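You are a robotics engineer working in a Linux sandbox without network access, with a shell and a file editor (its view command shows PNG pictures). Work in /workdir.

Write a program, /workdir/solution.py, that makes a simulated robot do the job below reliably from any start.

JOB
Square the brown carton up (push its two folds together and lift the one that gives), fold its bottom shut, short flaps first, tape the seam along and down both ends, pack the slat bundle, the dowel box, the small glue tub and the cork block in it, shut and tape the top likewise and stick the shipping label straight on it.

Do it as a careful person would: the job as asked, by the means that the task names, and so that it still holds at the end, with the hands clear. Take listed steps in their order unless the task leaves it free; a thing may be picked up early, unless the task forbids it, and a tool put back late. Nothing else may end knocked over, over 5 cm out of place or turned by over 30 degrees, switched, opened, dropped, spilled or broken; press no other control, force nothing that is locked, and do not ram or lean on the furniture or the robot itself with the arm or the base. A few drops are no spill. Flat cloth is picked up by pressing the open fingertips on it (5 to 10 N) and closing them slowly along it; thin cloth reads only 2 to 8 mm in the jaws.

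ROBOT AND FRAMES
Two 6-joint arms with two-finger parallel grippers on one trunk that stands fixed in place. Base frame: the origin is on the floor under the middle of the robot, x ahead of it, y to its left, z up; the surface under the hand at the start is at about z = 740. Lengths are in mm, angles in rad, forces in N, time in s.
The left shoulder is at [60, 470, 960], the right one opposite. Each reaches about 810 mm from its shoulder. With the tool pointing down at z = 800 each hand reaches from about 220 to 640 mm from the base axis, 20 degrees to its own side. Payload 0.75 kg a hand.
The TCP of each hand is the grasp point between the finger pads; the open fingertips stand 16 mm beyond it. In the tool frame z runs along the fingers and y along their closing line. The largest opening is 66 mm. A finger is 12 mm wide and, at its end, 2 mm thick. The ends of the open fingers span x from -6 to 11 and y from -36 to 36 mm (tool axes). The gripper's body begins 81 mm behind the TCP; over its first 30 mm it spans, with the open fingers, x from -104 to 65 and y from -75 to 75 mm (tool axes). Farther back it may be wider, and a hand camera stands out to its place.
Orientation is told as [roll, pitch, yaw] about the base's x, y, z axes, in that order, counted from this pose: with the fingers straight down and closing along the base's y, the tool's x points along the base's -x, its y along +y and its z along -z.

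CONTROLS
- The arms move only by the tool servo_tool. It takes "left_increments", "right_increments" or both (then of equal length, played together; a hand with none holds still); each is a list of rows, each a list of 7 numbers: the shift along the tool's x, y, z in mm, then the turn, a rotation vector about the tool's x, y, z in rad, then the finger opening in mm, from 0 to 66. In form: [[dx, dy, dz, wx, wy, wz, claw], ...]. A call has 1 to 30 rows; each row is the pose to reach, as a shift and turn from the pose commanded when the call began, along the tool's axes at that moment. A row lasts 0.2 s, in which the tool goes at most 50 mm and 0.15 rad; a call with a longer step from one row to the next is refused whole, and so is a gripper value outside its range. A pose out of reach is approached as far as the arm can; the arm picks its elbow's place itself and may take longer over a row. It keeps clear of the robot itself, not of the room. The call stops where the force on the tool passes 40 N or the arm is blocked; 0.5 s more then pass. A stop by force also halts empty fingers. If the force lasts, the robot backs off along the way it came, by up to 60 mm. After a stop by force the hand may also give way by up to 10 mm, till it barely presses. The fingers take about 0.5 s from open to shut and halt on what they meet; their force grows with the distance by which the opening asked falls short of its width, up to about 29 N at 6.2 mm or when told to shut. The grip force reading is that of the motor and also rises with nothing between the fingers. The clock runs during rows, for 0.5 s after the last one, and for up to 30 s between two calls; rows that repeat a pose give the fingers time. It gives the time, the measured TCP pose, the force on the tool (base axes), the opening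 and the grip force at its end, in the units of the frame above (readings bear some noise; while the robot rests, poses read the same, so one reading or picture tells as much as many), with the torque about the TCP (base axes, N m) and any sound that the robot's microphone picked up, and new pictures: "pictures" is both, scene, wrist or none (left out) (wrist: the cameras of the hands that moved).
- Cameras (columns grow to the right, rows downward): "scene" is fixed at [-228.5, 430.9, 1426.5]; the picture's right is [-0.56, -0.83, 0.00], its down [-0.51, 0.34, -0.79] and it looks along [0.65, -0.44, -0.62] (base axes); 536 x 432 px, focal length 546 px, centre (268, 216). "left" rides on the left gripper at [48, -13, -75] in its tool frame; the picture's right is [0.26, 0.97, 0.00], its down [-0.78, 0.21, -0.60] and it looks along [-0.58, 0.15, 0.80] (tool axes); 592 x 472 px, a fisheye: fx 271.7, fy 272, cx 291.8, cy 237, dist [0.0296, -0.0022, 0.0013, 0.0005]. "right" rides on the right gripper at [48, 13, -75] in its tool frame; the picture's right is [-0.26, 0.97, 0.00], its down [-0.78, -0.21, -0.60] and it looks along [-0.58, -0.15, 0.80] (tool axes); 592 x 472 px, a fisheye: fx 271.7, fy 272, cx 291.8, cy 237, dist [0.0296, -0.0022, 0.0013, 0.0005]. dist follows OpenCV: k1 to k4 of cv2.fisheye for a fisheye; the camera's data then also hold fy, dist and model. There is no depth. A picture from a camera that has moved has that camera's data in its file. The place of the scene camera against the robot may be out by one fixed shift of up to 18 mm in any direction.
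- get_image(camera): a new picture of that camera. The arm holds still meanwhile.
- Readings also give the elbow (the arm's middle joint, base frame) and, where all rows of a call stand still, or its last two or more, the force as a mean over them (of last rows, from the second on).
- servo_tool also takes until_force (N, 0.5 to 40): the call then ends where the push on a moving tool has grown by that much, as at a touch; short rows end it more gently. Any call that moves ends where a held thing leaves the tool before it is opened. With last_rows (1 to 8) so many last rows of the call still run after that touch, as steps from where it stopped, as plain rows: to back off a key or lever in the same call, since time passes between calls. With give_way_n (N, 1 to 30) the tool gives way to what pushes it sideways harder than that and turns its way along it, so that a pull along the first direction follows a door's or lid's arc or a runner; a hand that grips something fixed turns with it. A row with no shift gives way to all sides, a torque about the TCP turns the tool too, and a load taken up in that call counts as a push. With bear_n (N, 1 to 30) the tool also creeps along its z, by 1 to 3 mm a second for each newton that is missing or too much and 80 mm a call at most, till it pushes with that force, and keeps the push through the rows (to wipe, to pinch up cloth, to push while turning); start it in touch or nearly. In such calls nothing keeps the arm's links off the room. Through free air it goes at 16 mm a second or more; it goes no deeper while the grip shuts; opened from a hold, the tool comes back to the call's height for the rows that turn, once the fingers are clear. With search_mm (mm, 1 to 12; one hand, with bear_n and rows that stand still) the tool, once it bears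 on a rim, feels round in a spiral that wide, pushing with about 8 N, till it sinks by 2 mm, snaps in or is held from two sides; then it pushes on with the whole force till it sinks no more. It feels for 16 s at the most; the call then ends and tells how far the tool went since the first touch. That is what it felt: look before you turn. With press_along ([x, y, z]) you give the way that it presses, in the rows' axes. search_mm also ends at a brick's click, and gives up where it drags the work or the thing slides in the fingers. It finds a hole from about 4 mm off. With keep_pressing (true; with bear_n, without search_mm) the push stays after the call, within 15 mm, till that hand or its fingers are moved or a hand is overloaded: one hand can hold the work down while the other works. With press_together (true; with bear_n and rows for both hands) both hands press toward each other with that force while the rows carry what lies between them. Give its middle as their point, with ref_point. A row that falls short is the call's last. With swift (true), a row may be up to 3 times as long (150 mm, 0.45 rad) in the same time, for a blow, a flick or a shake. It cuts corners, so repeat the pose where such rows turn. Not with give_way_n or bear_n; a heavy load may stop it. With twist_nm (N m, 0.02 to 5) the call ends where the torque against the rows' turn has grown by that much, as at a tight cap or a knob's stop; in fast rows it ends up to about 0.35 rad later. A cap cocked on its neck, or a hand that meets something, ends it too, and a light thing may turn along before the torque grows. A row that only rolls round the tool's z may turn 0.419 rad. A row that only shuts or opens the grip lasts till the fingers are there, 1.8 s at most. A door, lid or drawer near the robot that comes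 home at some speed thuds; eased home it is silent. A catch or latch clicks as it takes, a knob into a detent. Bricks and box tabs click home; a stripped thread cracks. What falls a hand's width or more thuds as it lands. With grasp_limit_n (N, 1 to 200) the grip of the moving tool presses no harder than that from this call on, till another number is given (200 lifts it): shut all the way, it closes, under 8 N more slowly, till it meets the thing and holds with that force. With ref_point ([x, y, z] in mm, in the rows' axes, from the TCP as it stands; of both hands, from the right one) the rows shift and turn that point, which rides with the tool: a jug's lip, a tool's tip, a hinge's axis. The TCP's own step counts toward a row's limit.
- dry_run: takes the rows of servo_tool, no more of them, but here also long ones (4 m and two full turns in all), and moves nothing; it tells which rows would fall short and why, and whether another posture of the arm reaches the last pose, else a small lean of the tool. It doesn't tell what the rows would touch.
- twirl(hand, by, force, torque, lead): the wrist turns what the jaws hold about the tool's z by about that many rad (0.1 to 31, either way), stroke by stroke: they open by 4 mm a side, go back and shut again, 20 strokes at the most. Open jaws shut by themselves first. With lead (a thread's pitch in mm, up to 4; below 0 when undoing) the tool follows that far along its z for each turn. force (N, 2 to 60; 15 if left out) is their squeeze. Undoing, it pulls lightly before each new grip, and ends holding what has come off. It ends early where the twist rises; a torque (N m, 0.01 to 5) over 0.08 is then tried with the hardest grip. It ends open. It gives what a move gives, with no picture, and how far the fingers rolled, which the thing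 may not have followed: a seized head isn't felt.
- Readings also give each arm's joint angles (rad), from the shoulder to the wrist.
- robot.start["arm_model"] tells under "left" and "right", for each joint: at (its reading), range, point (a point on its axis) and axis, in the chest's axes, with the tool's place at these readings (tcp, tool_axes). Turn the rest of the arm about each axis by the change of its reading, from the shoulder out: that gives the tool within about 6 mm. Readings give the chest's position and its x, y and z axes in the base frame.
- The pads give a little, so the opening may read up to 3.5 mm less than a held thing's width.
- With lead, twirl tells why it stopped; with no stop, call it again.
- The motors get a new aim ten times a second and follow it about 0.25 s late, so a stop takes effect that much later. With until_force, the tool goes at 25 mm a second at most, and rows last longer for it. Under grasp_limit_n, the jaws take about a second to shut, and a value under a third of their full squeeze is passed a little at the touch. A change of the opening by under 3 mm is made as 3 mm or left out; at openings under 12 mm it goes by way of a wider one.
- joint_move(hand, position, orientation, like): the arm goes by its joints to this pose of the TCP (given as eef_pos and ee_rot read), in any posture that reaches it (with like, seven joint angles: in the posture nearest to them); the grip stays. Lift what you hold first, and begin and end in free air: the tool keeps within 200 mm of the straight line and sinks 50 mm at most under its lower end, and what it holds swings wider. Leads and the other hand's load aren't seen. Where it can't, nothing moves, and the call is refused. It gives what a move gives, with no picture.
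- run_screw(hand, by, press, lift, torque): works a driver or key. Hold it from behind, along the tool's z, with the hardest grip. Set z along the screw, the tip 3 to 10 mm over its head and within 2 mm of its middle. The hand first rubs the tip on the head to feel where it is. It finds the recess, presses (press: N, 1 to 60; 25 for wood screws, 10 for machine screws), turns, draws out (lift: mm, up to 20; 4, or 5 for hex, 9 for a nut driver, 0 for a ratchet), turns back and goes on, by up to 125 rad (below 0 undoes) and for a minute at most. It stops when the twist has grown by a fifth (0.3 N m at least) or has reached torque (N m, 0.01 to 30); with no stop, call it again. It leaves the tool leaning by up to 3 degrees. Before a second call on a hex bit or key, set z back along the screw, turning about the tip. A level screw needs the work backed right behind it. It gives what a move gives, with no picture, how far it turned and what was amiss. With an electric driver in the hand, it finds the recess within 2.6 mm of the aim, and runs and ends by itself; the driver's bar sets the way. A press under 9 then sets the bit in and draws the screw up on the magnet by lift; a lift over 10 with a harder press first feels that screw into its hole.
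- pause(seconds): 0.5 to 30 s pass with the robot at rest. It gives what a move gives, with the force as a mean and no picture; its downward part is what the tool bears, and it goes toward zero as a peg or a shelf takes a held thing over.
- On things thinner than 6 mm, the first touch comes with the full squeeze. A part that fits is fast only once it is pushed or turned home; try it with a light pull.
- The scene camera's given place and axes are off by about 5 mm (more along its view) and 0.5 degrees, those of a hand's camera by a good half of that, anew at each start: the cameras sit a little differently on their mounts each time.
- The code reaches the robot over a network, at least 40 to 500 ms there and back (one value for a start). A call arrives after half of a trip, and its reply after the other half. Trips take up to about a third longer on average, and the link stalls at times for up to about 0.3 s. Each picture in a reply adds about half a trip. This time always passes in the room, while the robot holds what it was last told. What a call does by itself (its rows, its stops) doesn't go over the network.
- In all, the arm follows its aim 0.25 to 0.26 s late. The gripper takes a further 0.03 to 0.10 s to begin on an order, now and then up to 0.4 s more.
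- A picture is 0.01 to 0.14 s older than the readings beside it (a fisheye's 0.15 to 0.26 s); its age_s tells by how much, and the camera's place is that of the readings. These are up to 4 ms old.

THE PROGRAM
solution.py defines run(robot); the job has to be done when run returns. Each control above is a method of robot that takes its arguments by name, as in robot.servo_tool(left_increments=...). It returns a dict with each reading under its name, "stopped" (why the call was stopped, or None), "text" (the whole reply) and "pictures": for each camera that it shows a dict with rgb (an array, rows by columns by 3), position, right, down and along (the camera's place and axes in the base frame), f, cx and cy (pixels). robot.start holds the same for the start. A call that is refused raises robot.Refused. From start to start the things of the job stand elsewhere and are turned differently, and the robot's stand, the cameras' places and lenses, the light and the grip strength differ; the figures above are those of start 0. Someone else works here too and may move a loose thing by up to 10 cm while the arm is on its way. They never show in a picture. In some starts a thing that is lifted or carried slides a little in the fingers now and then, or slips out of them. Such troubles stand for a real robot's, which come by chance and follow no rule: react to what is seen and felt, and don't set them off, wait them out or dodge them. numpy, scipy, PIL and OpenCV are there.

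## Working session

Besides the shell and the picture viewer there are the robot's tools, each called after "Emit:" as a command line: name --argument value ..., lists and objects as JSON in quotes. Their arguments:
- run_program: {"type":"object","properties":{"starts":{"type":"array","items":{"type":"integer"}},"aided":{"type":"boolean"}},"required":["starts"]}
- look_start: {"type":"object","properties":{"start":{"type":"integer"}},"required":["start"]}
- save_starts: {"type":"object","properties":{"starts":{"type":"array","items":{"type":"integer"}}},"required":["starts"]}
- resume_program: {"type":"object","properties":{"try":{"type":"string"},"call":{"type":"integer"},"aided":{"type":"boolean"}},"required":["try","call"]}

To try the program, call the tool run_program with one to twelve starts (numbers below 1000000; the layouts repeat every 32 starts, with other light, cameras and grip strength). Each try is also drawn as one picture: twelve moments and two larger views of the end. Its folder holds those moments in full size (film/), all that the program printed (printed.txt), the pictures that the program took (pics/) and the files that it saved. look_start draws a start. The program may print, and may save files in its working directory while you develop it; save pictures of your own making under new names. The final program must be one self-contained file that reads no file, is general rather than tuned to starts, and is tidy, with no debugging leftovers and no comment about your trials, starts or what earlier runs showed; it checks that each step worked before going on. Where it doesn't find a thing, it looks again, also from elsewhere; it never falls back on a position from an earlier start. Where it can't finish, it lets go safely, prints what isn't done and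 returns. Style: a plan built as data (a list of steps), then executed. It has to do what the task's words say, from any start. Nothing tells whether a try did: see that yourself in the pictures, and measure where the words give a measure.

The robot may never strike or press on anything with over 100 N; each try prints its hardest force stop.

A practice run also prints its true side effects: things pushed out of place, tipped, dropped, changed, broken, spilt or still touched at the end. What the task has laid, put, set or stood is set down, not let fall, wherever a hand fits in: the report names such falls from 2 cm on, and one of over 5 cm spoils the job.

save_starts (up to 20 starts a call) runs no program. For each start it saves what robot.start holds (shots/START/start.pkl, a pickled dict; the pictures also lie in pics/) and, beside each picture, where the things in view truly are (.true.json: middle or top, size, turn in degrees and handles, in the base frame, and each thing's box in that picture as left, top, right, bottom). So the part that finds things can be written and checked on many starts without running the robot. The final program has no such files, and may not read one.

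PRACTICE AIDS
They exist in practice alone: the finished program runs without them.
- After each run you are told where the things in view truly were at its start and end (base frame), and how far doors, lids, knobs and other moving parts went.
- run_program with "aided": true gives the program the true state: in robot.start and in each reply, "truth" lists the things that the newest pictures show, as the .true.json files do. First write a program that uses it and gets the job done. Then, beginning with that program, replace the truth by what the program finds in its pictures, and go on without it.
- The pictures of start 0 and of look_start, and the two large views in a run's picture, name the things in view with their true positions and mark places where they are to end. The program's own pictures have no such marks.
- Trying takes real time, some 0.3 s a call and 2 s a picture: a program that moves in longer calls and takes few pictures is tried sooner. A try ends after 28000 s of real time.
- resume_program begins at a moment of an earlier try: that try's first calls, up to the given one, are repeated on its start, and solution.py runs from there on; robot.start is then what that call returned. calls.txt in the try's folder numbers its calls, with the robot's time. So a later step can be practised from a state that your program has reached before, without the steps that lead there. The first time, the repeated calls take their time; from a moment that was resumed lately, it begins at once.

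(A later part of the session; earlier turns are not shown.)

```bash
cd /workdir && cat src/g_sight.py src/h_state.py
```

```text
# ---------------------------------------------------------------- seeing

# Log ratios of red to green and of green to blue in per cent, counted from those of the table. The robot is grey.
TINTS = dict(grey=(-8, -11), slate=(-20, -23), blue=(-36, -40), green=(-50, 14), mint=(-29, -3), table=(0, 0),
             tan=(5, 16), orange=(20, 48), red=(58, 0))
COLOURS = [*TINTS, "white"]
CARD = "tan orange"
TABLE_AREA = (490, 0), (340, 720)

# The height of each thing's middle over the table, and the boxes that it shows. A flat square stands for a disc.
LOOKS = dict(
    leaflet=(4, [("white", (15, 0, 0), (30, 420, 0))]),
    carton=(0, [(CARD, (0, -75, 5), (241, 370, 10))]),
    gun=(29, [("red", (-88, -17, 0), (129, 20, 26)), ("red", (35, 8, 27), (74, 74, 0)),
              ("orange red", (35, 8, 24), (110, 110, 0))]),
    feeder=(75, [("white", (0, 0, 0), (76, 114, 0)), ("slate blue white", (0, 26, -38), (120, 118, 74))]),
    slat=(15, [("blue slate", (0, 0, 0), (42, 46, 30)), ("tan orange white blue slate", (0, 0, 0), (140, 46, 30))]),
    dowel=(17, [("green mint", (0, 0, 0), (85, 52, 34))]),
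    tub=(17, [("red", (0, 0, 17), (55, 55, 0))]),
    cork=(14, [(CARD, (0, 0, 0), (90, 50, 28))]),
    label=(0, [("white", (0, 0, 0), (76, 114, 0))]))

# Places along and above the carton's middle that the tape has to cover, with the least contrast that it shows there.
TAPE_TRACK = np.array([(117, 14, 14), (117, 33, 14), *((x, 50, 32) for x in np.linspace(93, -93, 7)),
                       (-117, 33, 14), (-117, 14, 14)])


def shades_of(view):
    """For each pixel its two tints and its log brightness, in per cent."""
    red, green, blue = cv2.split(100 * np.log(cv2.GaussianBlur(view.rgb.astype(np.float32), (0, 0), 0.6) + 6))
    return cv2.merge([red - green, green - blue, green])


def sample(image, uv, how=cv2.INTER_LINEAR):
    values = cv2.remap(image, uv.reshape(len(uv), -1, 2).astype(np.float32), None, how)
    return values.reshape(uv.shape[:-1] + image.shape[2:])


def ground_grid(middle, half, pitch):
    xs, ys = (np.arange(m - h, m + h, pitch) for m, h in zip(middle, half))
    return np.stack(np.meshgrid(xs, ys, TABLE, indexing="ij"), -1)[:, :, 0]


def table_tint(views, points):
    shades = np.array([sample(shades_of(view), view.project(points)) for view in views])
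    return np.median(shades[shades[..., 2] > np.percentile(shades[..., 2], 95) - 45], 0)[:2]


def classify(view, tint):
    """Gives each pixel of the view the number of its colour."""
    view.shades = shades_of(view)
    tints = cv2.GaussianBlur(view.shades[..., :2], (0, 0), 0.8) - tint
    view.colours = np.argmin([((tints - t) ** 2).sum(2) for t in np.float32([*TINTS.values()])], 0).astype(np.uint8)
    view.colours[(view.colours < 2) & (view.shades[..., 2] > 505.0 + 25 * view.colours)] = COLOURS.index("white")
    view.colours[view.shades[..., 2] + view.shades[..., 0] < 350] = COLOURS.index("grey")
    return view


def near_edge(views):
    """How far ahead of the robot the table begins; the floor before it is darker."""
    grid = ground_grid((310, -30), (110, 250), 4)
    light = np.hstack([sample(view.shades, view.project(grid))[..., 2] for view in views])
    shown = np.hstack([sample(view.colours, view.project(grid), cv2.INTER_NEAREST) > 0 for view in views])
    dark = shown & (light < np.median(light[-5:][shown[-5:]]) - 50)
    return grid[np.argmax(np.cumsum(2 * dark.sum(1) - shown.sum(1))), 0, 0]


def among(colours, names):
    return np.array([colour in names.split() for colour in COLOURS])[colours]


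def colour_map(views, grid, names, screens=()):
    """For each point the share of the views that show one of these colours; near and steep views count most."""
    votes, total, screens = 0, 0, Solids(screens)
    for view in views:
        colours, sight = sample(view.colours, view.project(grid), cv2.INTER_NEAREST), view.eye - grid
        shown = (colours > 0) & ~screens.hide(grid.reshape(-1, 3), view.eye).reshape(colours.shape)
        weight = shown * (300 * sight[..., 2] / norm(sight) ** 2) ** 4
        votes, total = votes + weight * among(colours, names), total + weight
    return np.float32(votes / (total + 1e-4))


def search(views, looks, near=None, turns=(), screens=(), pitch=4.0):
    """The likeliest poses of a thing: anywhere on the table, or near a pose and turned from it by one of these."""
    height, parts = looks
    if near is None:
        grid, yaws = ground_grid(*TABLE_AREA, pitch), np.arange(-180, 180, 7.5)
    else:
        grid, yaws = ground_grid(near[:2, 3], (130 + parts[0][2][0],) * 2, pitch), heading(near[:, 0]) + turns
    scores = np.zeros((len(yaws), *grid.shape[:2]))
    for names, centre, size in parts:
        seen = colour_map(views, grid + (height + centre[2] + size[2] / 2) * Z, names, screens)
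        span = pitch * ((norm(vec(*centre[:2])) + norm(vec(*size[:2])) / 2 + 24) // pitch)
        around = ground_grid((pitch / 2, pitch / 2), (span + pitch / 2,) * 2, pitch)
        for score, yaw in zip(scores, yaws):
            local = (around @ rot(Z, yaw) - centre)[..., :2]
            out = norm(local) - size[0] / 2 if size[0] == size[1] else (abs(local) - vec(*size[:2]) / 2).max(2)
            inside, rim = out < 0, (out >= 0) & (out < 16)
            score += cv2.filter2D(seen, -1, inside / inside.sum() - rim / rim.sum(), borderType=cv2.BORDER_REPLICATE)
    scores[:, Solids(screens).distances(grid.reshape(-1, 3) + height * Z).reshape(grid.shape[:2]) < 8] = -1
    for _ in range(3):
        k, i, j = np.unravel_index(scores.argmax(), scores.shape)
        if scores[k, i, j] > 0.12 * len(parts):
            yield planar(*grid[i, j, :2], yaws[k], TABLE + height)
        scores[:, norm(grid - grid[i, j]) < 40] = -1


def edge_pieces(size):
    """Pairs of points that cut the edges of a box, or the rim of a disc, into short pieces."""
    if size[0] == size[1]:
        lines = [np.array([size[0] / 2 * vec(cosd(a), sind(a), 0) for a in range(0, 361, 15)])]
    else:
        corners = np.unique(CORNERS * size, axis=0)
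        lines = [np.linspace(a, b, int(np.sqrt(norm(a - b))))
                 for a, b in itertools.combinations(corners, 2) if (a != b).sum() == 1 and norm(a - b) > 12]
    return np.concatenate([np.stack([line[:-1], line[1:]], 1) for line in lines])


def visible(view, points, solids):
    return view.frames(points) & ~solids.hide(points, view.eye) & (view.past_robot(points) > -8)


def find_edges(view, pieces, inner, names, blur):
    """Looks across the pieces for edges that have one of these colours on their inner side.

    Gives for each piece the direction across it, how far off its edge is, how sure that is and whether it is in view.
    """
    middles, ends = pieces.mean(1), view.project(pieces)
    across = unit(np.cross(pieces[:, 1] - pieces[:, 0], middles - view.eye))
    across *= np.where(((middles - inner) * across).sum(1) < 0, -1, 1)[:, None]
    stride = view.project(middles + across) - view.project(middles)
    step = np.maximum(0.9 / np.maximum(norm(stride), 0.01), blur / 4)[:, None]
    offsets = np.arange(-13, 14) * step
    uv = np.linspace(ends[:, 0], ends[:, 1], 5, axis=1)[:, None] + (offsets[..., None] * stride[:, None])[:, :, None]
    shades, colours = sample(view.shades, uv), sample(view.colours, uv, cv2.INTER_NEAREST)
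    contrast = norm(np.median(shades[:, 2:] - shades[:, :-2], 2) * (1.5, 2, 1))
    before, peak, after = contrast[:, 1:-3], contrast[:, 2:-2], contrast[:, 3:-1]
    offsets = offsets[:, 3:-3] + step * (after - before) / np.maximum(4 * peak - 2 * before - 2 * after, 1e-3)
    weights = (peak >= np.maximum(before, after)) * peak ** 4 / (peak ** 4 + 10.0 ** 4)
    open_view = (colours > 0) | (view.past_robot(middles) > 10)[:, None, None]
    weights *= among(colours[:, :-6], names).mean(2) * (0.15 + 0.85 * open_view[:, 6:].mean(2))
    weights *= np.exp(-0.5 * offsets ** 2 / (blur ** 2 + step ** 2))
    sure = weights.sum(1)
    shown = open_view[:, 9:18].mean((1, 2)) > 0.7
    return across / np.hypot(blur, step), (weights * offsets).sum(1) / (sure + 1e-6) / np.hypot(blur, step[:, 0]), sure, shown


def fit(views, model, spread, names, screens, blurs, start=0.0):
    """Moves the boxes that model(x) gives onto the edges in the views; x is expected within spread of zero.

    Gives a score, the share of the edges that were found, and x.
    """
    x, boxes = spread * 0 + start, model(spread * 0)
    local = [edge_pieces(size) for _, size in boxes]
    owner, local = np.repeat(range(len(boxes)), list(map(len, local))), np.concatenate(local)

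    def place(x):
        boxes = model(x)
        T = np.array([T for T, _ in boxes])[owner]
        return local @ T[:, :3, :3].transpose(0, 2, 1) + T[:, None, :3, 3], T[:, :3, 3], boxes

    for n, blur in enumerate(blurs):
        pieces, inner, boxes = place(x)
        middles, solids = pieces.mean(1), Solids([*boxes, *screens])
        if n % 4 == 0:
            motion = np.stack([place(x + e)[0].mean(1) - middles for e in np.eye(len(x))], -1)
        A, b, found, missed = np.diag(spread ** -2.0), -x / spread ** 2, 0, 0
        for view in views:
            k = visible(view, middles, solids)
            if k.any():
                across, off, sure, shown = find_edges(view, pieces[k], inner[k], names, blur)
                J = np.einsum("ni,nij->nj", across, motion[k])
                JW = J.T * sure / (sure + 0.3)
                A, b = A + JW @ J, b + JW @ off
                found, missed = found + np.minimum(sure, 1)[shown].sum(), missed + np.maximum(1 - sure, 0)[shown].sum()
        x = x + 1.2 * np.linalg.solve(A, b)
    return found - missed / 2 - 2 * np.log1p((x / spread) ** 2).sum(), found / (found + missed + 8), x


def colour_misses(views, boxes, names, screens):
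    """For each box, how many of its points are seen neither white nor in its own colours, and how many at all."""
    counts, screens = np.zeros((2, len(boxes))), Solids(screens)
    for i, ((T, size), own) in enumerate(zip(boxes, names)):
        shares = [(0.3,) if side == min(size) else (-0.33, 0, 0.33) for side in size]
        points = apply(T, size * list(itertools.product(*shares)))
        for view in views:
            colours = sample(view.colours, view.project(points), cv2.INTER_NEAREST)
            colours = colours[((colours > 0) | (view.past_robot(points) > 10)) & visible(view, points, screens)]
            counts[:, i] += (~among(colours, own + " white")).sum(), len(colours)
    return counts


def card_covered(views, carton):
    """By how many small squares the card outweighs all else that is seen within the carton's outline."""
    solids, middle, balance = Solids(carton.boxes()), carton.T[:3, 3], 0
    square = ground_grid((0, 0), (230, 230), 7).reshape(-1, 3) * (X + Y)
    for view in views:
        points = apply(pose(middle, axes(view.eye - middle, x=X)), square)
        colours = sample(view.colours, view.project(points), cv2.INTER_NEAREST)
        within = solids.hide(3 * points - 2 * view.eye, view.eye) & view.frames(points) & (colours > 0)
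        balance += (2 * among(colours[within], CARD) - 1).sum()
    return balance


def best(fits):
    return max(fits, key=lambda result: result[0], default=(0, 0, None))


def fit_thing(views, name, T, spread, screens=()):
    """The score, the share of edges found and the pose of the thing's best match near T."""
    def model(x):
        return [(T @ nudge(x) @ shift(*middle), vec(*size)) for _, middle, size in LOOKS[name][1]]

    names = [own for own, _, _ in LOOKS[name][1]]
    score, share, x = fit(views, model, spread, " ".join(names), screens, (6, 5, 4, 3, 2, 1.5, 1.2, 1.2))
    steep = [view for view in views if unit(view.eye - T[:3, 3]) @ T[:3, 2] > 0.55]
    wrong, seen = colour_misses(steep, model(x), names, screens)
    likely = (wrong < 0.7 * seen + 1).all() and Solids(screens).distances(apply(T, [x[:3]]))[0] > 4
    return score - 100 * (not likely), share * likely, T @ nudge(x)


def fit_held_gun(view, tool, grip):
    """Likewise for the gun in the hand, by the outline of its red disc in the upper half of that hand's picture."""
    def misses(x, rays):
        disc = inv(tool @ nudge(x) @ grip @ shift(35, 8, 26.5))
        eye, ways = apply(disc, view.eye), rays @ disc[:3, :3].T
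        far = -eye[2] / ways[:, 2]
        return np.r_[(norm(eye + ways * far[:, None]) - 36.5) * 120 / abs(far), x / (10, 1.5, 10, 2, 10, 2)]

    fits = []
    for outline in cv2.findContours(np.uint8(among(view.colours, "red")), cv2.RETR_EXTERNAL, cv2.CHAIN_APPROX_NONE)[0]:
        rays = view.rays(outline[::5, 0])
        rays = rays[view.frames(view.eye + rays)]
        if len(rays) > 30 and outline[..., 1].max() < view.centre[1]:
            found = least_squares(misses, np.zeros(6), loss="soft_l1", args=[rays], max_nfev=30)
            agreed = abs(found.fun[:len(rays)]) < 1.2
            fits.append((agreed.sum(), 2 * agreed.mean() - 1, tool @ nudge(found.x) @ grip))
    return best(fits)


def fit_carton(views, carton, spread, screens=()):
    """Likewise for the carton; the spread is that of its place (3), attitude (3), corner and upper flaps (4)."""
    def varied(x):
        T = shift(carton.T[:3, 3]) @ nudge(x) @ pose(R=carton.T[:3, :3])
        return Carton(T, carton.corner + x[6], carton.flaps + np.r_[x[7:], np.zeros(4)])

    def fits(starts, blurs):
        for start in starts:
            score, share, x = fit(views, lambda x: varied(x).boxes(), spread, CARD, screens, blurs, start)
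            wrong, _ = colour_misses(views, varied(x).boxes(), itertools.repeat(CARD), screens)
            yield score - 2 * wrong.sum(), share, x

    coarse, fine, each = (9, 7, 5, 4, 3, 2, 1.5, 1.5), (5, 3, 2, 1.5), np.eye(len(spread))
    match = best(fits([0], coarse))
    for i in np.flatnonzero(spread[:7] > 5):
        if match[1] < 0.55:
            match = best([match, *fits([match[2] + k * spread * each[i] for k in (-1.2, 1.2)], coarse)])
    for i in 7 + np.flatnonzero(spread[7:] > 5):
        changes = np.linspace(0, 90, 6) - carton.flaps[i - 7]
        starts = [match[2] + (change - match[2][i]) * each[i] for change in changes if abs(change) < 2.5 * spread[i]]
        match = best([match, *fits(starts, fine)])
    return *match[:2], varied(match[2])


def tape_contrast(views, carton):
    """For each place of the tape's track, how much more orange it is than the card on either side of it."""
    points = apply(carton.T, [[(x, y, z) for y in (-54, -44, 44, 54, -10, 0, 10)] for x, z, _ in TAPE_TRACK])
    contrast, solids = np.zeros(len(points)), Solids(carton.boxes())
    for view in views:
        uv = view.project(points)
        orange, shown = sample(view.shades, uv)[..., :2].sum(2), sample(view.colours, uv, cv2.INTER_NEAREST) > 0
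        shown &= visible(view, points.reshape(-1, 3), solids).reshape(shown.shape)
        for i in np.flatnonzero(shown[:, :4].any(1) & shown[:, 4:].any(1)):
            card, tape = (np.median(orange[i, side][shown[i, side]]) for side in (slice(4), slice(4, 7)))
            contrast[i] = max(contrast[i], tape - card)
    return contrast


# ---------------------------------------------------------------- what is known

RESTING = vec(12, 12, 2, 0.2, 0.2, 7)
ALOFT = vec(10, 10, 10, 4, 4, 6)
STOWED = vec(8, 8, 4, 3, 3, 6)
IN_HAND = vec(6, 1.5, 6, 2, 6, 2)
SEEN, SURE = 0.28, 0.36


def upright(T, height):
    return planar(*T[:2, 3], heading(T[:, 0]), height)


class Job:
    """The robot, and where the carton and the other things were last seen."""

    def __init__(self, link):
        self.robot = Robot(link)
        self.carton, self.mishaps, self.views = None, [], []
        self.things, self.homes = {}, {}
        self.held, self.first_grips, self.ways_back = {}, {}, {}
        self.tints, self.ground, self.edge = {}, None, None
        self.bare = np.ones(len(TAPE_TRACK), bool)

    def find_all(self, views):
        """Finds the table's colour, height and extent, and the things on it; tells whether all were seen."""
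        grid = ground_grid(*TABLE_AREA, 10).reshape(-1, 3)
        bare = (abs(grid - (480, 0, TABLE)) < (170, 600, 1)).all(1)
        for arm in (*self.robot.arms, None):
            own = [view for view in views if view.arm is arm]
            if arm is None:
                bare &= colour_map([view for view in views if view.arm], grid, "table") > 0.8
            self.tints[arm] = table_tint(own, grid[bare])
            for view in own:
                classify(view, self.tints[view.arm])
        found = {}
        for name in ("leaflet", "carton", "gun", "feeder", *SIZES):
            screens = [box for other in list(found)[2:] for box in boxes_of(other, found[other])]
            _, share, found[name] = best(fit_thing(views, name, T, RESTING + 6 * np.eye(6)[2], screens)
                                         for T in search(views, LOOKS[name], screens=screens))
            print('  F', name, round(share, 2), end='')  #dev
            if share < SEEN:
                return False
        self.robot.level(np.median([TABLE + LOOKS[name][0] - T[2, 3] for name, T in found.items()]) * Z)
        found = {name: upright(T, TABLE + LOOKS[name][0]) for name, T in found.items()}
        for name in ("carton", "leaflet"):
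            found[name] = found[name] @ turn(Z, 180 * (found[name][0, 0] < 0), LOOKS[name][1][0][1])
        self.carton, self.things = lying(found.pop("carton"), 2), found
        corners = np.concatenate([apply(T, CORNERS * size) for T, size in self.boxes()])
        self.ground, self.edge = cv2.convexHull(np.float32(corners[:, :2])), near_edge(views)
        print(' edge', self.edge, end='')  #dev
        report_all(self, views)  #dev
        return True

    def boxes(self, without=None):
        return [box for name, T in self.things.items() if name != without for box in boxes_of(name, T)]

    def scene(self, carton=None, without=None):
        work = boxes_of(without, self.things[without]) if without in self.things else []
        return Scene((carton or self.carton).boxes() + work, self.boxes(without))

    def look(self, arm=None, balls=loaded_balls):
        view = self.robot.look(arm)
        view.robot_balls = np.concatenate([balls(one, one.joints + one.offset, one.width) for one in self.robot.arms])
        return view

    def glance(self, *arms, balls=loaded_balls):
        """Pictures from these hands and from the scene camera; balls tells what may be in their way."""
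        return [classify(self.look(arm, balls), self.tints[arm]) for arm in (None, *arms)]

    def observe(self, *expected, spread=RESTING, corner=4, flaps=0, outline=0.0):
        """Finds the carton near one of these states, of which the first is the likeliest.

        Corner and flaps tell by how many degrees these angles are in doubt, and outline how much the silhouette counts.
        """
        views = self.views = self.glance(*self.robot.arms)
        screens = self.boxes()
        spread, expected = np.r_[spread, corner, np.ones(4) + flaps], expected or [self.carton]

        def match(carton, T):
            score, share, found = fit_carton(views, carton.changed(T=T), spread, screens)
            return score + 15 * (carton is expected[0]) + (outline and outline * card_covered(views, found)), share, found

        fits = [match(carton, carton.T) for carton in expected]
        for carton in expected if best(fits)[1] < 0.5 else ():
            T, size = carton.hull()
            looks = T[2, 3] - TABLE, [(CARD, (0, 0, level * size[2]), size * (1, 1, 0)) for level in (-0.4, 0, 0.4)]
            fits += [match(carton, moved @ inv(T) @ carton.T)
                     for moved in search(views, looks, T, np.arange(-35, 36, 7), screens)]
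        _, share, carton = best(fits)
        report_carton(self, views, expected, best(fits))  #dev
        require(share > SURE, "the carton is not where it should be")
        self.carton = carton.folded(90, 90, 90) if carton.shut else carton
        return self.carton

    def spot(self, name, views, anywhere=False):
        """Looks for a thing near its last place; tells whether the views show it."""
        near, screens = self.things[name], [self.carton.hull(), *self.boxes(name)]
        turns = np.zeros(1) if name == "tub" else np.arange(-82.5, 91, 7.5)
        guesses = search(views, LOOKS[name], None if anywhere else near, turns, screens)
        guesses = [upright(near, TABLE + LOOKS[name][0]), *guesses]
        score, share, T = best(fit_thing(views, name, T, RESTING, screens) for T in guesses)
        report_thing(self, name, score, share, T)  #dev
        found = share > (SEEN if gap(T, guesses[0])[0] < 8 else SURE)
        if found:
            self.things[name] = T
        return found

    def hold(self, arm, name, grip):
        """Notes that the hand holds a thing at this pose in the tool's axes."""
        balls = box_balls(SIZES[name]) if name in SIZES else dict(gun=GUN_BALLS, label=LABEL_BALLS)[name]
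        self.things.pop(name, None)
        self.held[arm], arm.load, arm.cargo = (name, grip), (WEIGHTS[name], grip[:3, 3]), placed(grip, balls)

    def take(self, arm, name, grip, way_back):
        """Notes that the hand has gripped a thing, and by which path it would put it back."""
        self.hold(arm, name, grip)
        self.first_grips[arm], self.ways_back[arm] = grip, way_back

    def see_grip(self, arm):
        """Sees how the held thing has slid and turned between the pads, and gives its pose in the tool's axes."""
        (name, grip), views = self.held[arm], self.glance(arm, balls=arm_balls)
        if name == "gun":
            score, share, T = fit_held_gun(views[1], arm.now, self.first_grips[arm])
        else:
            score, share, T = fit_thing(views, name, arm.now @ grip, IN_HAND, self.carton.boxes())
        report_grip(self, arm, score, share, T)  #dev
        if share > SURE:
            slid = inv(arm.now @ grip) @ T
            self.hold(arm, name, grip @ pose(slid[:3, 3] * (X + Z), from_rotvec(rotvec(slid) * Y)))
        return self.held[arm][1]

    def let_go(self, arm, waypoint):
        name, grip = self.held.pop(arm)
        arm.load, arm.cargo = (0.0, 0 * Z), arm.cargo[:0]
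        if name != "label":
            self.things[name] = arm.aim @ grip
        self.robot.go(arm, waypoint, hold=3)
        return name
```

```bash
cd /workdir && sed -n 1,400p src/i_steps.py
```

```text
# ---------------------------------------------------------------- steps

WORK_PLACE = planar(392, -65, -33)
PACK_PLACE = planar(388, 28, -26)
SURVEY = [(0.77, -0.03, 1.59, -0.14, 0.86, 0.88), (1.37, -0.2, 2.03, -1.02, 1.28, -1.73),
          (-0.17, 0.7, 0.85, 0.93, 1.87, -1.22), (-0.09, 0.35, 1.66, 1.17, 1.0, -1.04),
          (-0.44, -0.2, 2.4, 1.33, 1.08, -1.23), (-0.15, 0.55, 1.68, 1.53, 1.42, 1.19),
          (0.7, 0.15, 1.98, 1.29, -0.57, 2.6), (0.45, 0.1, 2.22, -1.01, -0.53, 2.23),
          (0.6, 0.45, 1.1, 0, 1.4, 0.6), (0.85, 0.3, 1.3, 0, 1.6, 0.85), (0, 0.45, 1.1, 0, 1.45, 0),
          (0, 0.1, 1.55, 0, 1.55, 0)]

# For each item: its place along the carton and toward its front, the height of what lies below, the grip's offset.
SLOTS = dict(slat=(-42, 0, 0, 36), dowel=(42, 26, 0, 10), tub=(-42, 36, 30, 0), cork=(42, 26, 34, 10))


def survey(job):
    """Looks around from many postures, which shows both how the arms truly stand and where the things are."""
    robot, views = job.robot, []
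    for arm in robot.arms:
        robot.jump(arm, HOME)
    for aside in (0, 0.15, -0.15):
        for posture in (*SURVEY, HOME):
            robot.swing({arm: [posture + aside * vec(0, 0, 0, 0, 0, 4)] for arm in robot.arms}, hold=3)
            views += [job.look(arm) for arm in robot.arms]
        views.append(job.look())
        if calibrate(robot, views) > 150 and job.find_all(views):
            return
        views.clear()
    raise Failure("not all things are to be seen")


def reach(job, options, cartons=(), without=None, enough=20.0, least=-2.0):
    """Chooses a path for each arm and takes the hands to their first waypoints; gives the numbers of the paths."""
    robot = job.robot
    idle = [arm for arm in robot.arms if arm not in options]
    scenes = [job.scene(carton, without) for carton in cartons or [job.carton]]
    margin, picks = choose(options, scenes, *idle, enough=enough)
    print("  pick", round(margin, 1), *[f"{a.name[0]}{v[0]}" for a, v in (picks or {}).items()])  #dev
    if margin < float(os.environ.get('EX', -2)): explain(options, scenes, *idle)  #dev
    require(margin > least, "the hands cannot get there")
    for arm, (number, postures) in picks.items():
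        opening = options[arm][number][0][1]
        if opening < arm.opening:
            robot.go(arm, opening)
        travel(robot, arm, postures[0], job.scene())
        if opening > arm.opening:
            robot.go(arm, opening)
    robot.settle(*picks, within=3)
    return {arm: number for arm, (number, _) in picks.items()}


def enter(job, arm, paths, **how):
    """Takes one hand to the start of the best of these paths, and gives that path."""
    return paths[reach(job, {arm: paths}, **how)[arm]]


def approach(job, ways, **how):
    """Takes the hands to the carton, looks at it again and gives their paths for where it is now.

    For a carton, ways gives the paths that are open to each arm and the states that it goes through.
    """
    for _ in range(4):
        planned = job.carton
        numbers = reach(job, *ways(planned), **how)
        if near(job.observe().T, planned.T):
            options = ways(job.carton)[0]
            return {arm: options[arm][number] for arm, number in numbers.items()}
    raise Failure("the carton does not stay in its place")


def margin_of(job, options, cartons=(None,), without=None, enough=20.0):
    return choose(options, [job.scene(carton, without) for carton in cartons], enough=enough)[0]


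def near(A, B, distance=14, angle=5):
    return max(gap(A, B) / vec(distance, angle)) < 1


def park(job, *arms):
    for arm in arms or job.robot.arms:
        if abs(arm.q - HOME).max() > 0.1:
            travel(job.robot, arm, HOME, job.scene())


def part(paths, first, last=None):
    return {arm: path[first:last] for arm, path in paths.items()}


def withdraw(robot, arm, distance=60, way=None):
    """Ends a push and draws the hand back, or the given way, as far as the arm easily can."""
    way = -arm.aim[:3, 2] if way is None else way
    poses = (shift(d * way) @ arm.aim for d in np.linspace(distance, 8, 8))
    robot.go(arm, 0 * Z, next((T for T in poses if continued(arm, arm.q, T) is not None), arm.aim), step=15, hold=1)


def watch(job, arm, target, distance=330, side=None):
    """Points the hand's camera at the target from this side, or else from the shoulder's, if the arm can."""
    paths = watch_paths(arm, target, distance, arm.shoulder - target if side is None else side)
    if arm not in job.held and choose({arm: paths}, [job.scene()], job.robot.other(arm))[0] > 10:
        enter(job, arm, paths)
        job.robot.go(arm, arm.aim)


def locate(job, arm, name):
    """Where a thing is now; if it is not seen at once, the hand goes to look for it."""
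    last = job.things[name][:3, 3]
    for n, target in enumerate([None, last, *(last + rot(Z, a) @ (120 * X) for a in (0, 120, 240))]):
        if n:
            watch(job, arm, target)
        if job.spot(name, job.glance(arm), anywhere=n > 1):
            return job.things[name]
    raise Failure(f"the {name} is not to be seen")


def off_edge(job, way):
    """The shift along this way that keeps the work clear of the table's edge."""
    return shift(np.clip(job.edge - 285, 0, 36) * way)


def at_work(job, height=HEIGHT / 2 + FLAP):
    return off_edge(job, X - 0.6 * Y) @ shift(0, 0, TABLE + height) @ WORK_PLACE


def at_packing(job):
    T = off_edge(job, (X + Y) / 2) @ shift(0, 0, TABLE + HEIGHT / 2 + 2) @ PACK_PLACE
    return Carton(T, 90, [0] * 4 + [90] * 4)


def work_room(job):
    """Balls that fill the room on the table in which the carton is going to stand."""
    balls = box_balls(vec(LENGTH + 14, WIDTH + 14, 40))
    return np.concatenate([placed(upright(T, TABLE + 20), balls) for T in (at_work(job), at_packing(job).T)])


def free_spot(job, name, taken, middle, yaws, rating):
    """A pose for the thing on the table, away from all else and from the taken balls, that is rated well."""
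    T, balls = job.things[name], balls_of(name, np.eye(4))
    solids, spots = Solids([job.carton.hull(), *job.boxes(name)]), []
    for x, y, _ in ground_grid(middle, (160, 240), 25).reshape(-1, 3):
        if x > max(335, job.edge + 40) and cv2.pointPolygonTest(job.ground, (x, y), True) > 25:
            for spot in (planar(x, y, yaw, T[2, 3]) for yaw in yaws):
                room = min(solids.distance(placed(spot, balls)), Solids(boxes_of(name, spot)).distance(taken), 45)
                spots.append((room - norm(vec(x, y) - middle) / 12, room, spot))
    rated = ((min(room - 15, rating(spot)), spot) for _, room, spot in sorted(spots, key=lambda s: -s[0])[:50])
    margin, spot = max(rated, key=lambda r: r[0], default=(-np.inf, None))
    print('  spot', name, round(margin, 1), spot is not None and (spot[:2, 3].round(), round(heading(spot[:, 0]))))  #dev
    require(margin > -10, f"there is no free spot for the {name}")
    return spot


def move_item(job, name, taken):
    """Puts an item where it is out of the way and can be taken the way it is packed."""
    arm = job.robot.left
    T = locate(job, arm, name)

    def margin(T, lean, askew):
        return margin_of(job, {arm: grasp_paths(name, T, lean, askew)}, without=name, enough=8) - askew / 4

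    lean, askew = max(itertools.product((35, 43, 50, 24, 12), (0, 13, 19, 26)), key=lambda style: margin(T, *style))
    print('  style', lean, askew)  #dev
    spot = free_spot(job, name, taken, (470, 380), range(0, 180, 45),
                     lambda T: min(margin(T, lean, 0), packing_margin(job, name, T, 0)))
    pick(job, arm, name, lambda T: grasp_paths(name, T, lean, askew), top_hold(name, lean))
    set_down(job, arm, grasp_paths(name, shift(0, 0, 2) @ spot, lean, 0))
    locate(job, arm, name)


def packing_margin(job, name, T, askew):
    paths = grasp_paths(name, T, PACK_LEAN, askew, SLOTS[name][3])
    return margin_of(job, {job.robot.left: paths}, [at_packing(job)], name, enough=8)


def in_the_way(job, name, balls, margin):
    return name in job.things and Solids(boxes_of(name, job.things[name])).distance(balls) < margin


def keep_room(job):
    """Looks whether an item has come to lie where the carton is going to stand, and moves it away."""
    views = job.glance(*job.robot.arms)
    for name in SIZES:
        if job.spot(name, views) and in_the_way(job, name, work_room(job), 2):
            move_item(job, name, work_room(job))


def make_room(job):
    """Moves what lies where the carton is going to stand, or where the hands must get at its folds."""
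    right = job.robot.right
    grounds = [swivelled(ground_of(job.carton), share) for share in (0, 0.5, 1)]
    hands = [hand_balls(*on_fold(T, 2, (0, 0), 10)[:2]) for T in grounds for on_fold in (on_low_fold, on_high_fold)]
    sweeps = [placed(T @ shift(0, -67, 10), box_balls(vec(241, 370, 24))) for T in grounds if not near(T, grounds[0])]
    taken = np.concatenate([work_room(job) + (0, 0, 0, 12), *hands, *sweeps])
    leaning = hand_balls(*on_low_fold(grounds[-1], 90, (0, 0), up=-10)[:2])

    def gun_margin(T):
        return min(margin_of(job, {right: gun_paths(T)}, [carton], "gun", 10) for carton in (job.carton, Carton(at_work(job), 90)))

    for name in SIZES:
        if in_the_way(job, name, taken, 8):
            move_item(job, name, np.r_[taken, leaning])
    if in_the_way(job, "gun", taken, 8) or gun_margin(job.things["gun"]) < 5:
        before_label = placed(job.things["feeder"], np.array([(0, -130, 0, 40)]))
        spot = free_spot(job, "gun", np.r_[taken, before_label], (540, -350), range(-45, 46, 15), gun_margin)
        take_gun(job)
        set_down(job, right, gun_paths(spot))
        locate(job, right, "gun")
    park(job)


def squeeze(job, force):
    inward = ground_of(job.carton)[:3, 1]
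    job.robot.move(dict(zip(job.robot.arms, ([-force * inward - 7 * Z], [force * inward]))), hold=4)


def clamp(job, paths, height):
    """Pushes the folds together, with the right fingertip at this height over the table; tells whether they are held."""
    robot, inward = job.robot, ground_of(job.carton)[:3, 1]
    (left, low), (right, high) = ((arm, paths[arm][1][0]) for arm in robot.arms)
    robot.move({left: [shift(0, 0, 14) @ low], right: [shift(0, 0, 5) @ high]}, step=12, hold=2)
    robot.settle(left, right)
    robot.move({left: [(low, -7 * Z)], right: [(shift(0, 0, -10) @ high, -4 * Z)]}, step=4, hold=4)
    print('  touch', round(left.now[2, 3] - low[2, 3], 1), round(right.now[2, 3] - high[2, 3] + 9.2, 1))  #dev
    if left.now[2, 3] > low[2, 3] + 5 or right.now[2, 3] > high[2, 3] - 2:
        return False
    level = right.now[2, 3] + height
    start = shift(0, 0, level - high[2, 3]) @ high
    robot.go(right, (start, 0 * Z), shift(16 * inward) @ start, step=5, hold=2)
    for _ in range(3):
        if abs(level - right.now[2, 3]) > 0.4:
            robot.go(right, shift((level - right.now[2, 3]) * Z + inward) @ right.aim, hold=1)
    squeeze(job, 9)
    print('  contact', round(right.now[2, 3] - level, 1), round((right.now - high - left.now + low)[:3, 3] @ inward, 1))  #dev
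    return abs(right.now[2, 3] - level - 0.5) < 2.2 and (right.now - high - left.now + low)[:3, 3] @ inward < 27


def swivel(job):
    """Moves the flat carton between both hands if it cannot be pushed open where it lies."""
    robot = job.robot

    def ways(carton):
        grounds = [swivelled(ground_of(carton), share) for share in (0, 0, 0.33, 0.67, 1, 1)]
        return dict(zip(robot.arms, swivel_paths(grounds[1:-1]))), [lying(ground, 2) for ground in grounds]

    for _ in range(3):
        if job.carton.corner > 7 or near(swivelled(ground_of(job.carton)), ground_of(job.carton)):
            return
        paths = approach(job, ways)
        ground = ground_of(job.carton) @ shift(8 * Y)
        turns = [swivelled(ground, share) @ inv(ground) for share in np.linspace(0, clamp(job, paths, 6), 5)]
        robot.move({arm: [(T @ arm.aim, T[:3, :3] @ arm.push) for T in turns] for arm in robot.arms}, step=8, hold=3)
        robot.move({arm: [0 * Z, *(turns[-1] @ T for T, _, _ in paths[arm][1::-1])] for arm in robot.arms}, step=10)
        job.observe(lying(turns[-1] @ ground, 2), lying(ground, 2))


def break_open(job, paths):
    """Pushes the folds together and lifts the right one, which gives only if it is pushed between its two boards."""
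    robot, right, ground = job.robot, job.robot.right, ground_of(job.carton) @ shift(8 * Y)
    if clamp(job, paths, 8):
        robot.go(right, shift(0, 0, 24) @ right.aim, step=4, hold=1)
        for force in (18, 23):
            squeeze(job, force - 3)
            squeeze(job, force)
            if job.observe(lying(ground, 12), lying(ground @ turn(X, -4, LENGTH / 2 * Y), 2), corner=3).corner > 7:
                return True
        squeeze(job, 9)
        robot.go(right, shift(0, 0, -22) @ right.aim, step=4)
    robot.move({arm: [0 * Z, paths[arm][1], paths[arm][0]] for arm in robot.arms}, step=10)
    return False


def square_up(job):
    """Opens the lying carton well past square, since its creases spring back. Meanwhile it slides to the right."""
    robot = job.robot
    left, right = robot.arms
    if job.carton.corner > 75:
        return
    flat = job.carton.corner < 7
    angles = [a for a in (20, 32, 45, 55, 63, 73, 83, 92, 105, 117, 129, 140) if a > job.carton.corner + 5]

    def ways(carton, slide):
        ground = ground_of(carton)
        stages = [(ground, 2 if flat else carton.corner)]
        stages += [(ground @ shift(0, 8 - np.interp(a, (max(angles[0], 63), 92), (0, slide)), 0), a) for a in angles]
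        cartons = [lying(*stage) for stage in (stages[0], *stages)]
        cartons += [lying(stages[-1][0], angle) for angle in (120, 104, 104, 95, 88, 84)]
        return dict(zip(robot.arms, squaring_paths(stages))), cartons

    slide = max((130, 170, 90, 210, 50, 0),
                key=lambda slide: margin_of(job, *ways(job.carton, slide)) - abs(slide - 130 * flat) / 20)
    print('  slide', slide)  #dev
    for _ in range(5):
        paths = approach(job, lambda carton: ways(carton, slide))
        end = ground_of(ways(job.carton, slide)[1][-1])
        if not flat:
            robot.move(part(paths, 0, 2), step=10, hold=2)
            robot.settle(left, right)
        if not flat or break_open(job, paths):
            break
        job.observe(lying(ground_of(job.carton), 2))
    else:
        raise Failure("the fold does not give")
    job.mishaps = [*(lying(end, corner) for corner in (84, 2, 20, 40, 62)), lying(ground_of(job.carton), 2)]
    last = len(paths[left]) - 3
    robot.move(part(paths, 2, last), step=7, hold=2)
    robot.move({left: [0 * Z], right: [-16 * Z + 2 * end[:3, 1]]}, hold=2)
    rel(job, '95', left, right)  #dev
    robot.go(left, *paths[left][last:], step=15)
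    robot.go(right, *paths[right][last:-6], step=8, hold=6)
    robot.go(right, *paths[right][-6:], step=7, hold=2)
    require(job.observe(*job.mishaps, corner=7).corner > 75, "the carton springs back")


def stand_up(job):
    """Stands the lying carton on its top flaps at the work place."""
    if job.carton.T[2, 2] < 0.5:
        stages = ((0.15, 70), (0.4, 100), (0.7, 90), (1, 45), (1, 2))
        carry(job, [shift(0, 0, height) @ blend(job.carton.T, at_work(job), t) for t, height in stages], bend=14)


def carry(job, poses, bend=0):
    """Pinches a long flap with the hand that is better placed and takes the carton through these poses."""
    robot = job.robot

    def ways(carton, arm):
        cartons = [carton.changed(T=T) for T in (carton.T, carton.T, *poses, poses[-1])]
        return {arm: pinch_paths(cartons[1:-1], bend)}, cartons

    arm = max(robot.arms, key=lambda arm: margin_of(job, *ways(job.carton, arm)))
    park(job, robot.other(arm))
    path = approach(job, lambda carton: ways(carton, arm))[arm]
    job.mishaps = [job.carton, job.carton.changed(T=poses[-1])]
    robot.go(arm, path[0], path[1][0], step=15, hold=2)
    robot.go(arm, 0.0, hold=4)
    arm.load = (0.05, 0 * Z)
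    robot.go(arm, *path[2:-2], step=14, hold=2)
    grip = inv(job.observe(job.carton.changed(T=poses[-2]), spread=ALOFT).T) @ arm.aim
    robot.go(arm, poses[-2] @ grip, step=10)
    robot.go(arm, poses[-1] @ grip, step=8, hold=2)
    arm.load = (0.0, 0 * Z)
    robot.go(arm, path[-1][1], hold=3)
    withdraw(robot, arm, 70)
    job.observe(job.carton.changed(T=poses[-1]))
    job.mishaps = []


def slide_to_work(job):
    goal = at_work(job, job.carton.T[2, 3] - TABLE)
    if not near(job.carton.T, goal) and not job.carton.trapped:
        carry(job, [blend(job.carton.T, goal, t) for t in (0.5, 1)])
        require(near(job.carton.T, goal, 25, 8), "the carton is not at the work place")


def fold_short_flaps(job):
    """Creases both short flaps; the right hand stays on the far one."""
    robot, angles = job.robot, np.linspace(0, 93, 9)
    left, right = robot.arms
    if job.carton.trapped:
        return
    job.bare[:] = True

    def ways(carton):
        carton = carton.changed(corner=90)
        return ({left: short_flap_paths(carton, 3, angles), right: short_flap_paths(carton, 1, angles)},
                [carton.folded(angle) for angle in (0, 0, *angles)])

    paths = approach(job, ways)
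    robot.move(paths, step=7)
    robot.call("pause", seconds=15)
    robot.go(left, *paths[left][-2:-5:-1], (paths[left][-5][0], 0 * Z), backed(paths[left][-5], 40), step=10, hold=1)
    carton = job.carton.changed(corner=np.clip(job.carton.corner, 87, 93))
    flaps = job.observe(carton.folded(94, *carton.flaps[[0, 2]], 55), flaps=(3, 25, 3, 25)).flaps
    require(flaps[1] > 75 and flaps[3] > 30, "the short flaps are not folded")


def lever(job, i):
    """Tips a long flap over the short ones with the left hand; gives a function that takes the hand away again."""
    robot, left = job.robot, job.robot.left

    def ways(carton):
        angles = [0] * 7 + [35] * 4 + [20] * 2 + [8] * 4
        return {left: lever_paths(carton, i)}, [carton.folded(90, *(angle, -5)[::1 - i]) for angle in angles]

    path, hinge = approach(job, ways)[left], job.carton.hinge(i)
    robot.go(left, *path[:-6], step=6, hold=2)

    def leave():
        moved = job.carton.hinge(i) @ inv(hinge)
        robot.go(left, *((moved @ T, *rest) for T, *rest in path[-6:]), step=7)

    return leave


def tuck_front_flap(job):
    """Bends the front flap a little over the far short flap, if the carton's skew lets that rise into its way."""
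    if job.carton.corner > 89 and job.carton.flaps[2] < 12 and not job.carton.trapped:
        leave = lever(job, 2)
        job.robot.call("pause", seconds=15)
        job.observe(job.carton.folded(96, job.carton.flaps[0], 38))
        leave()
```

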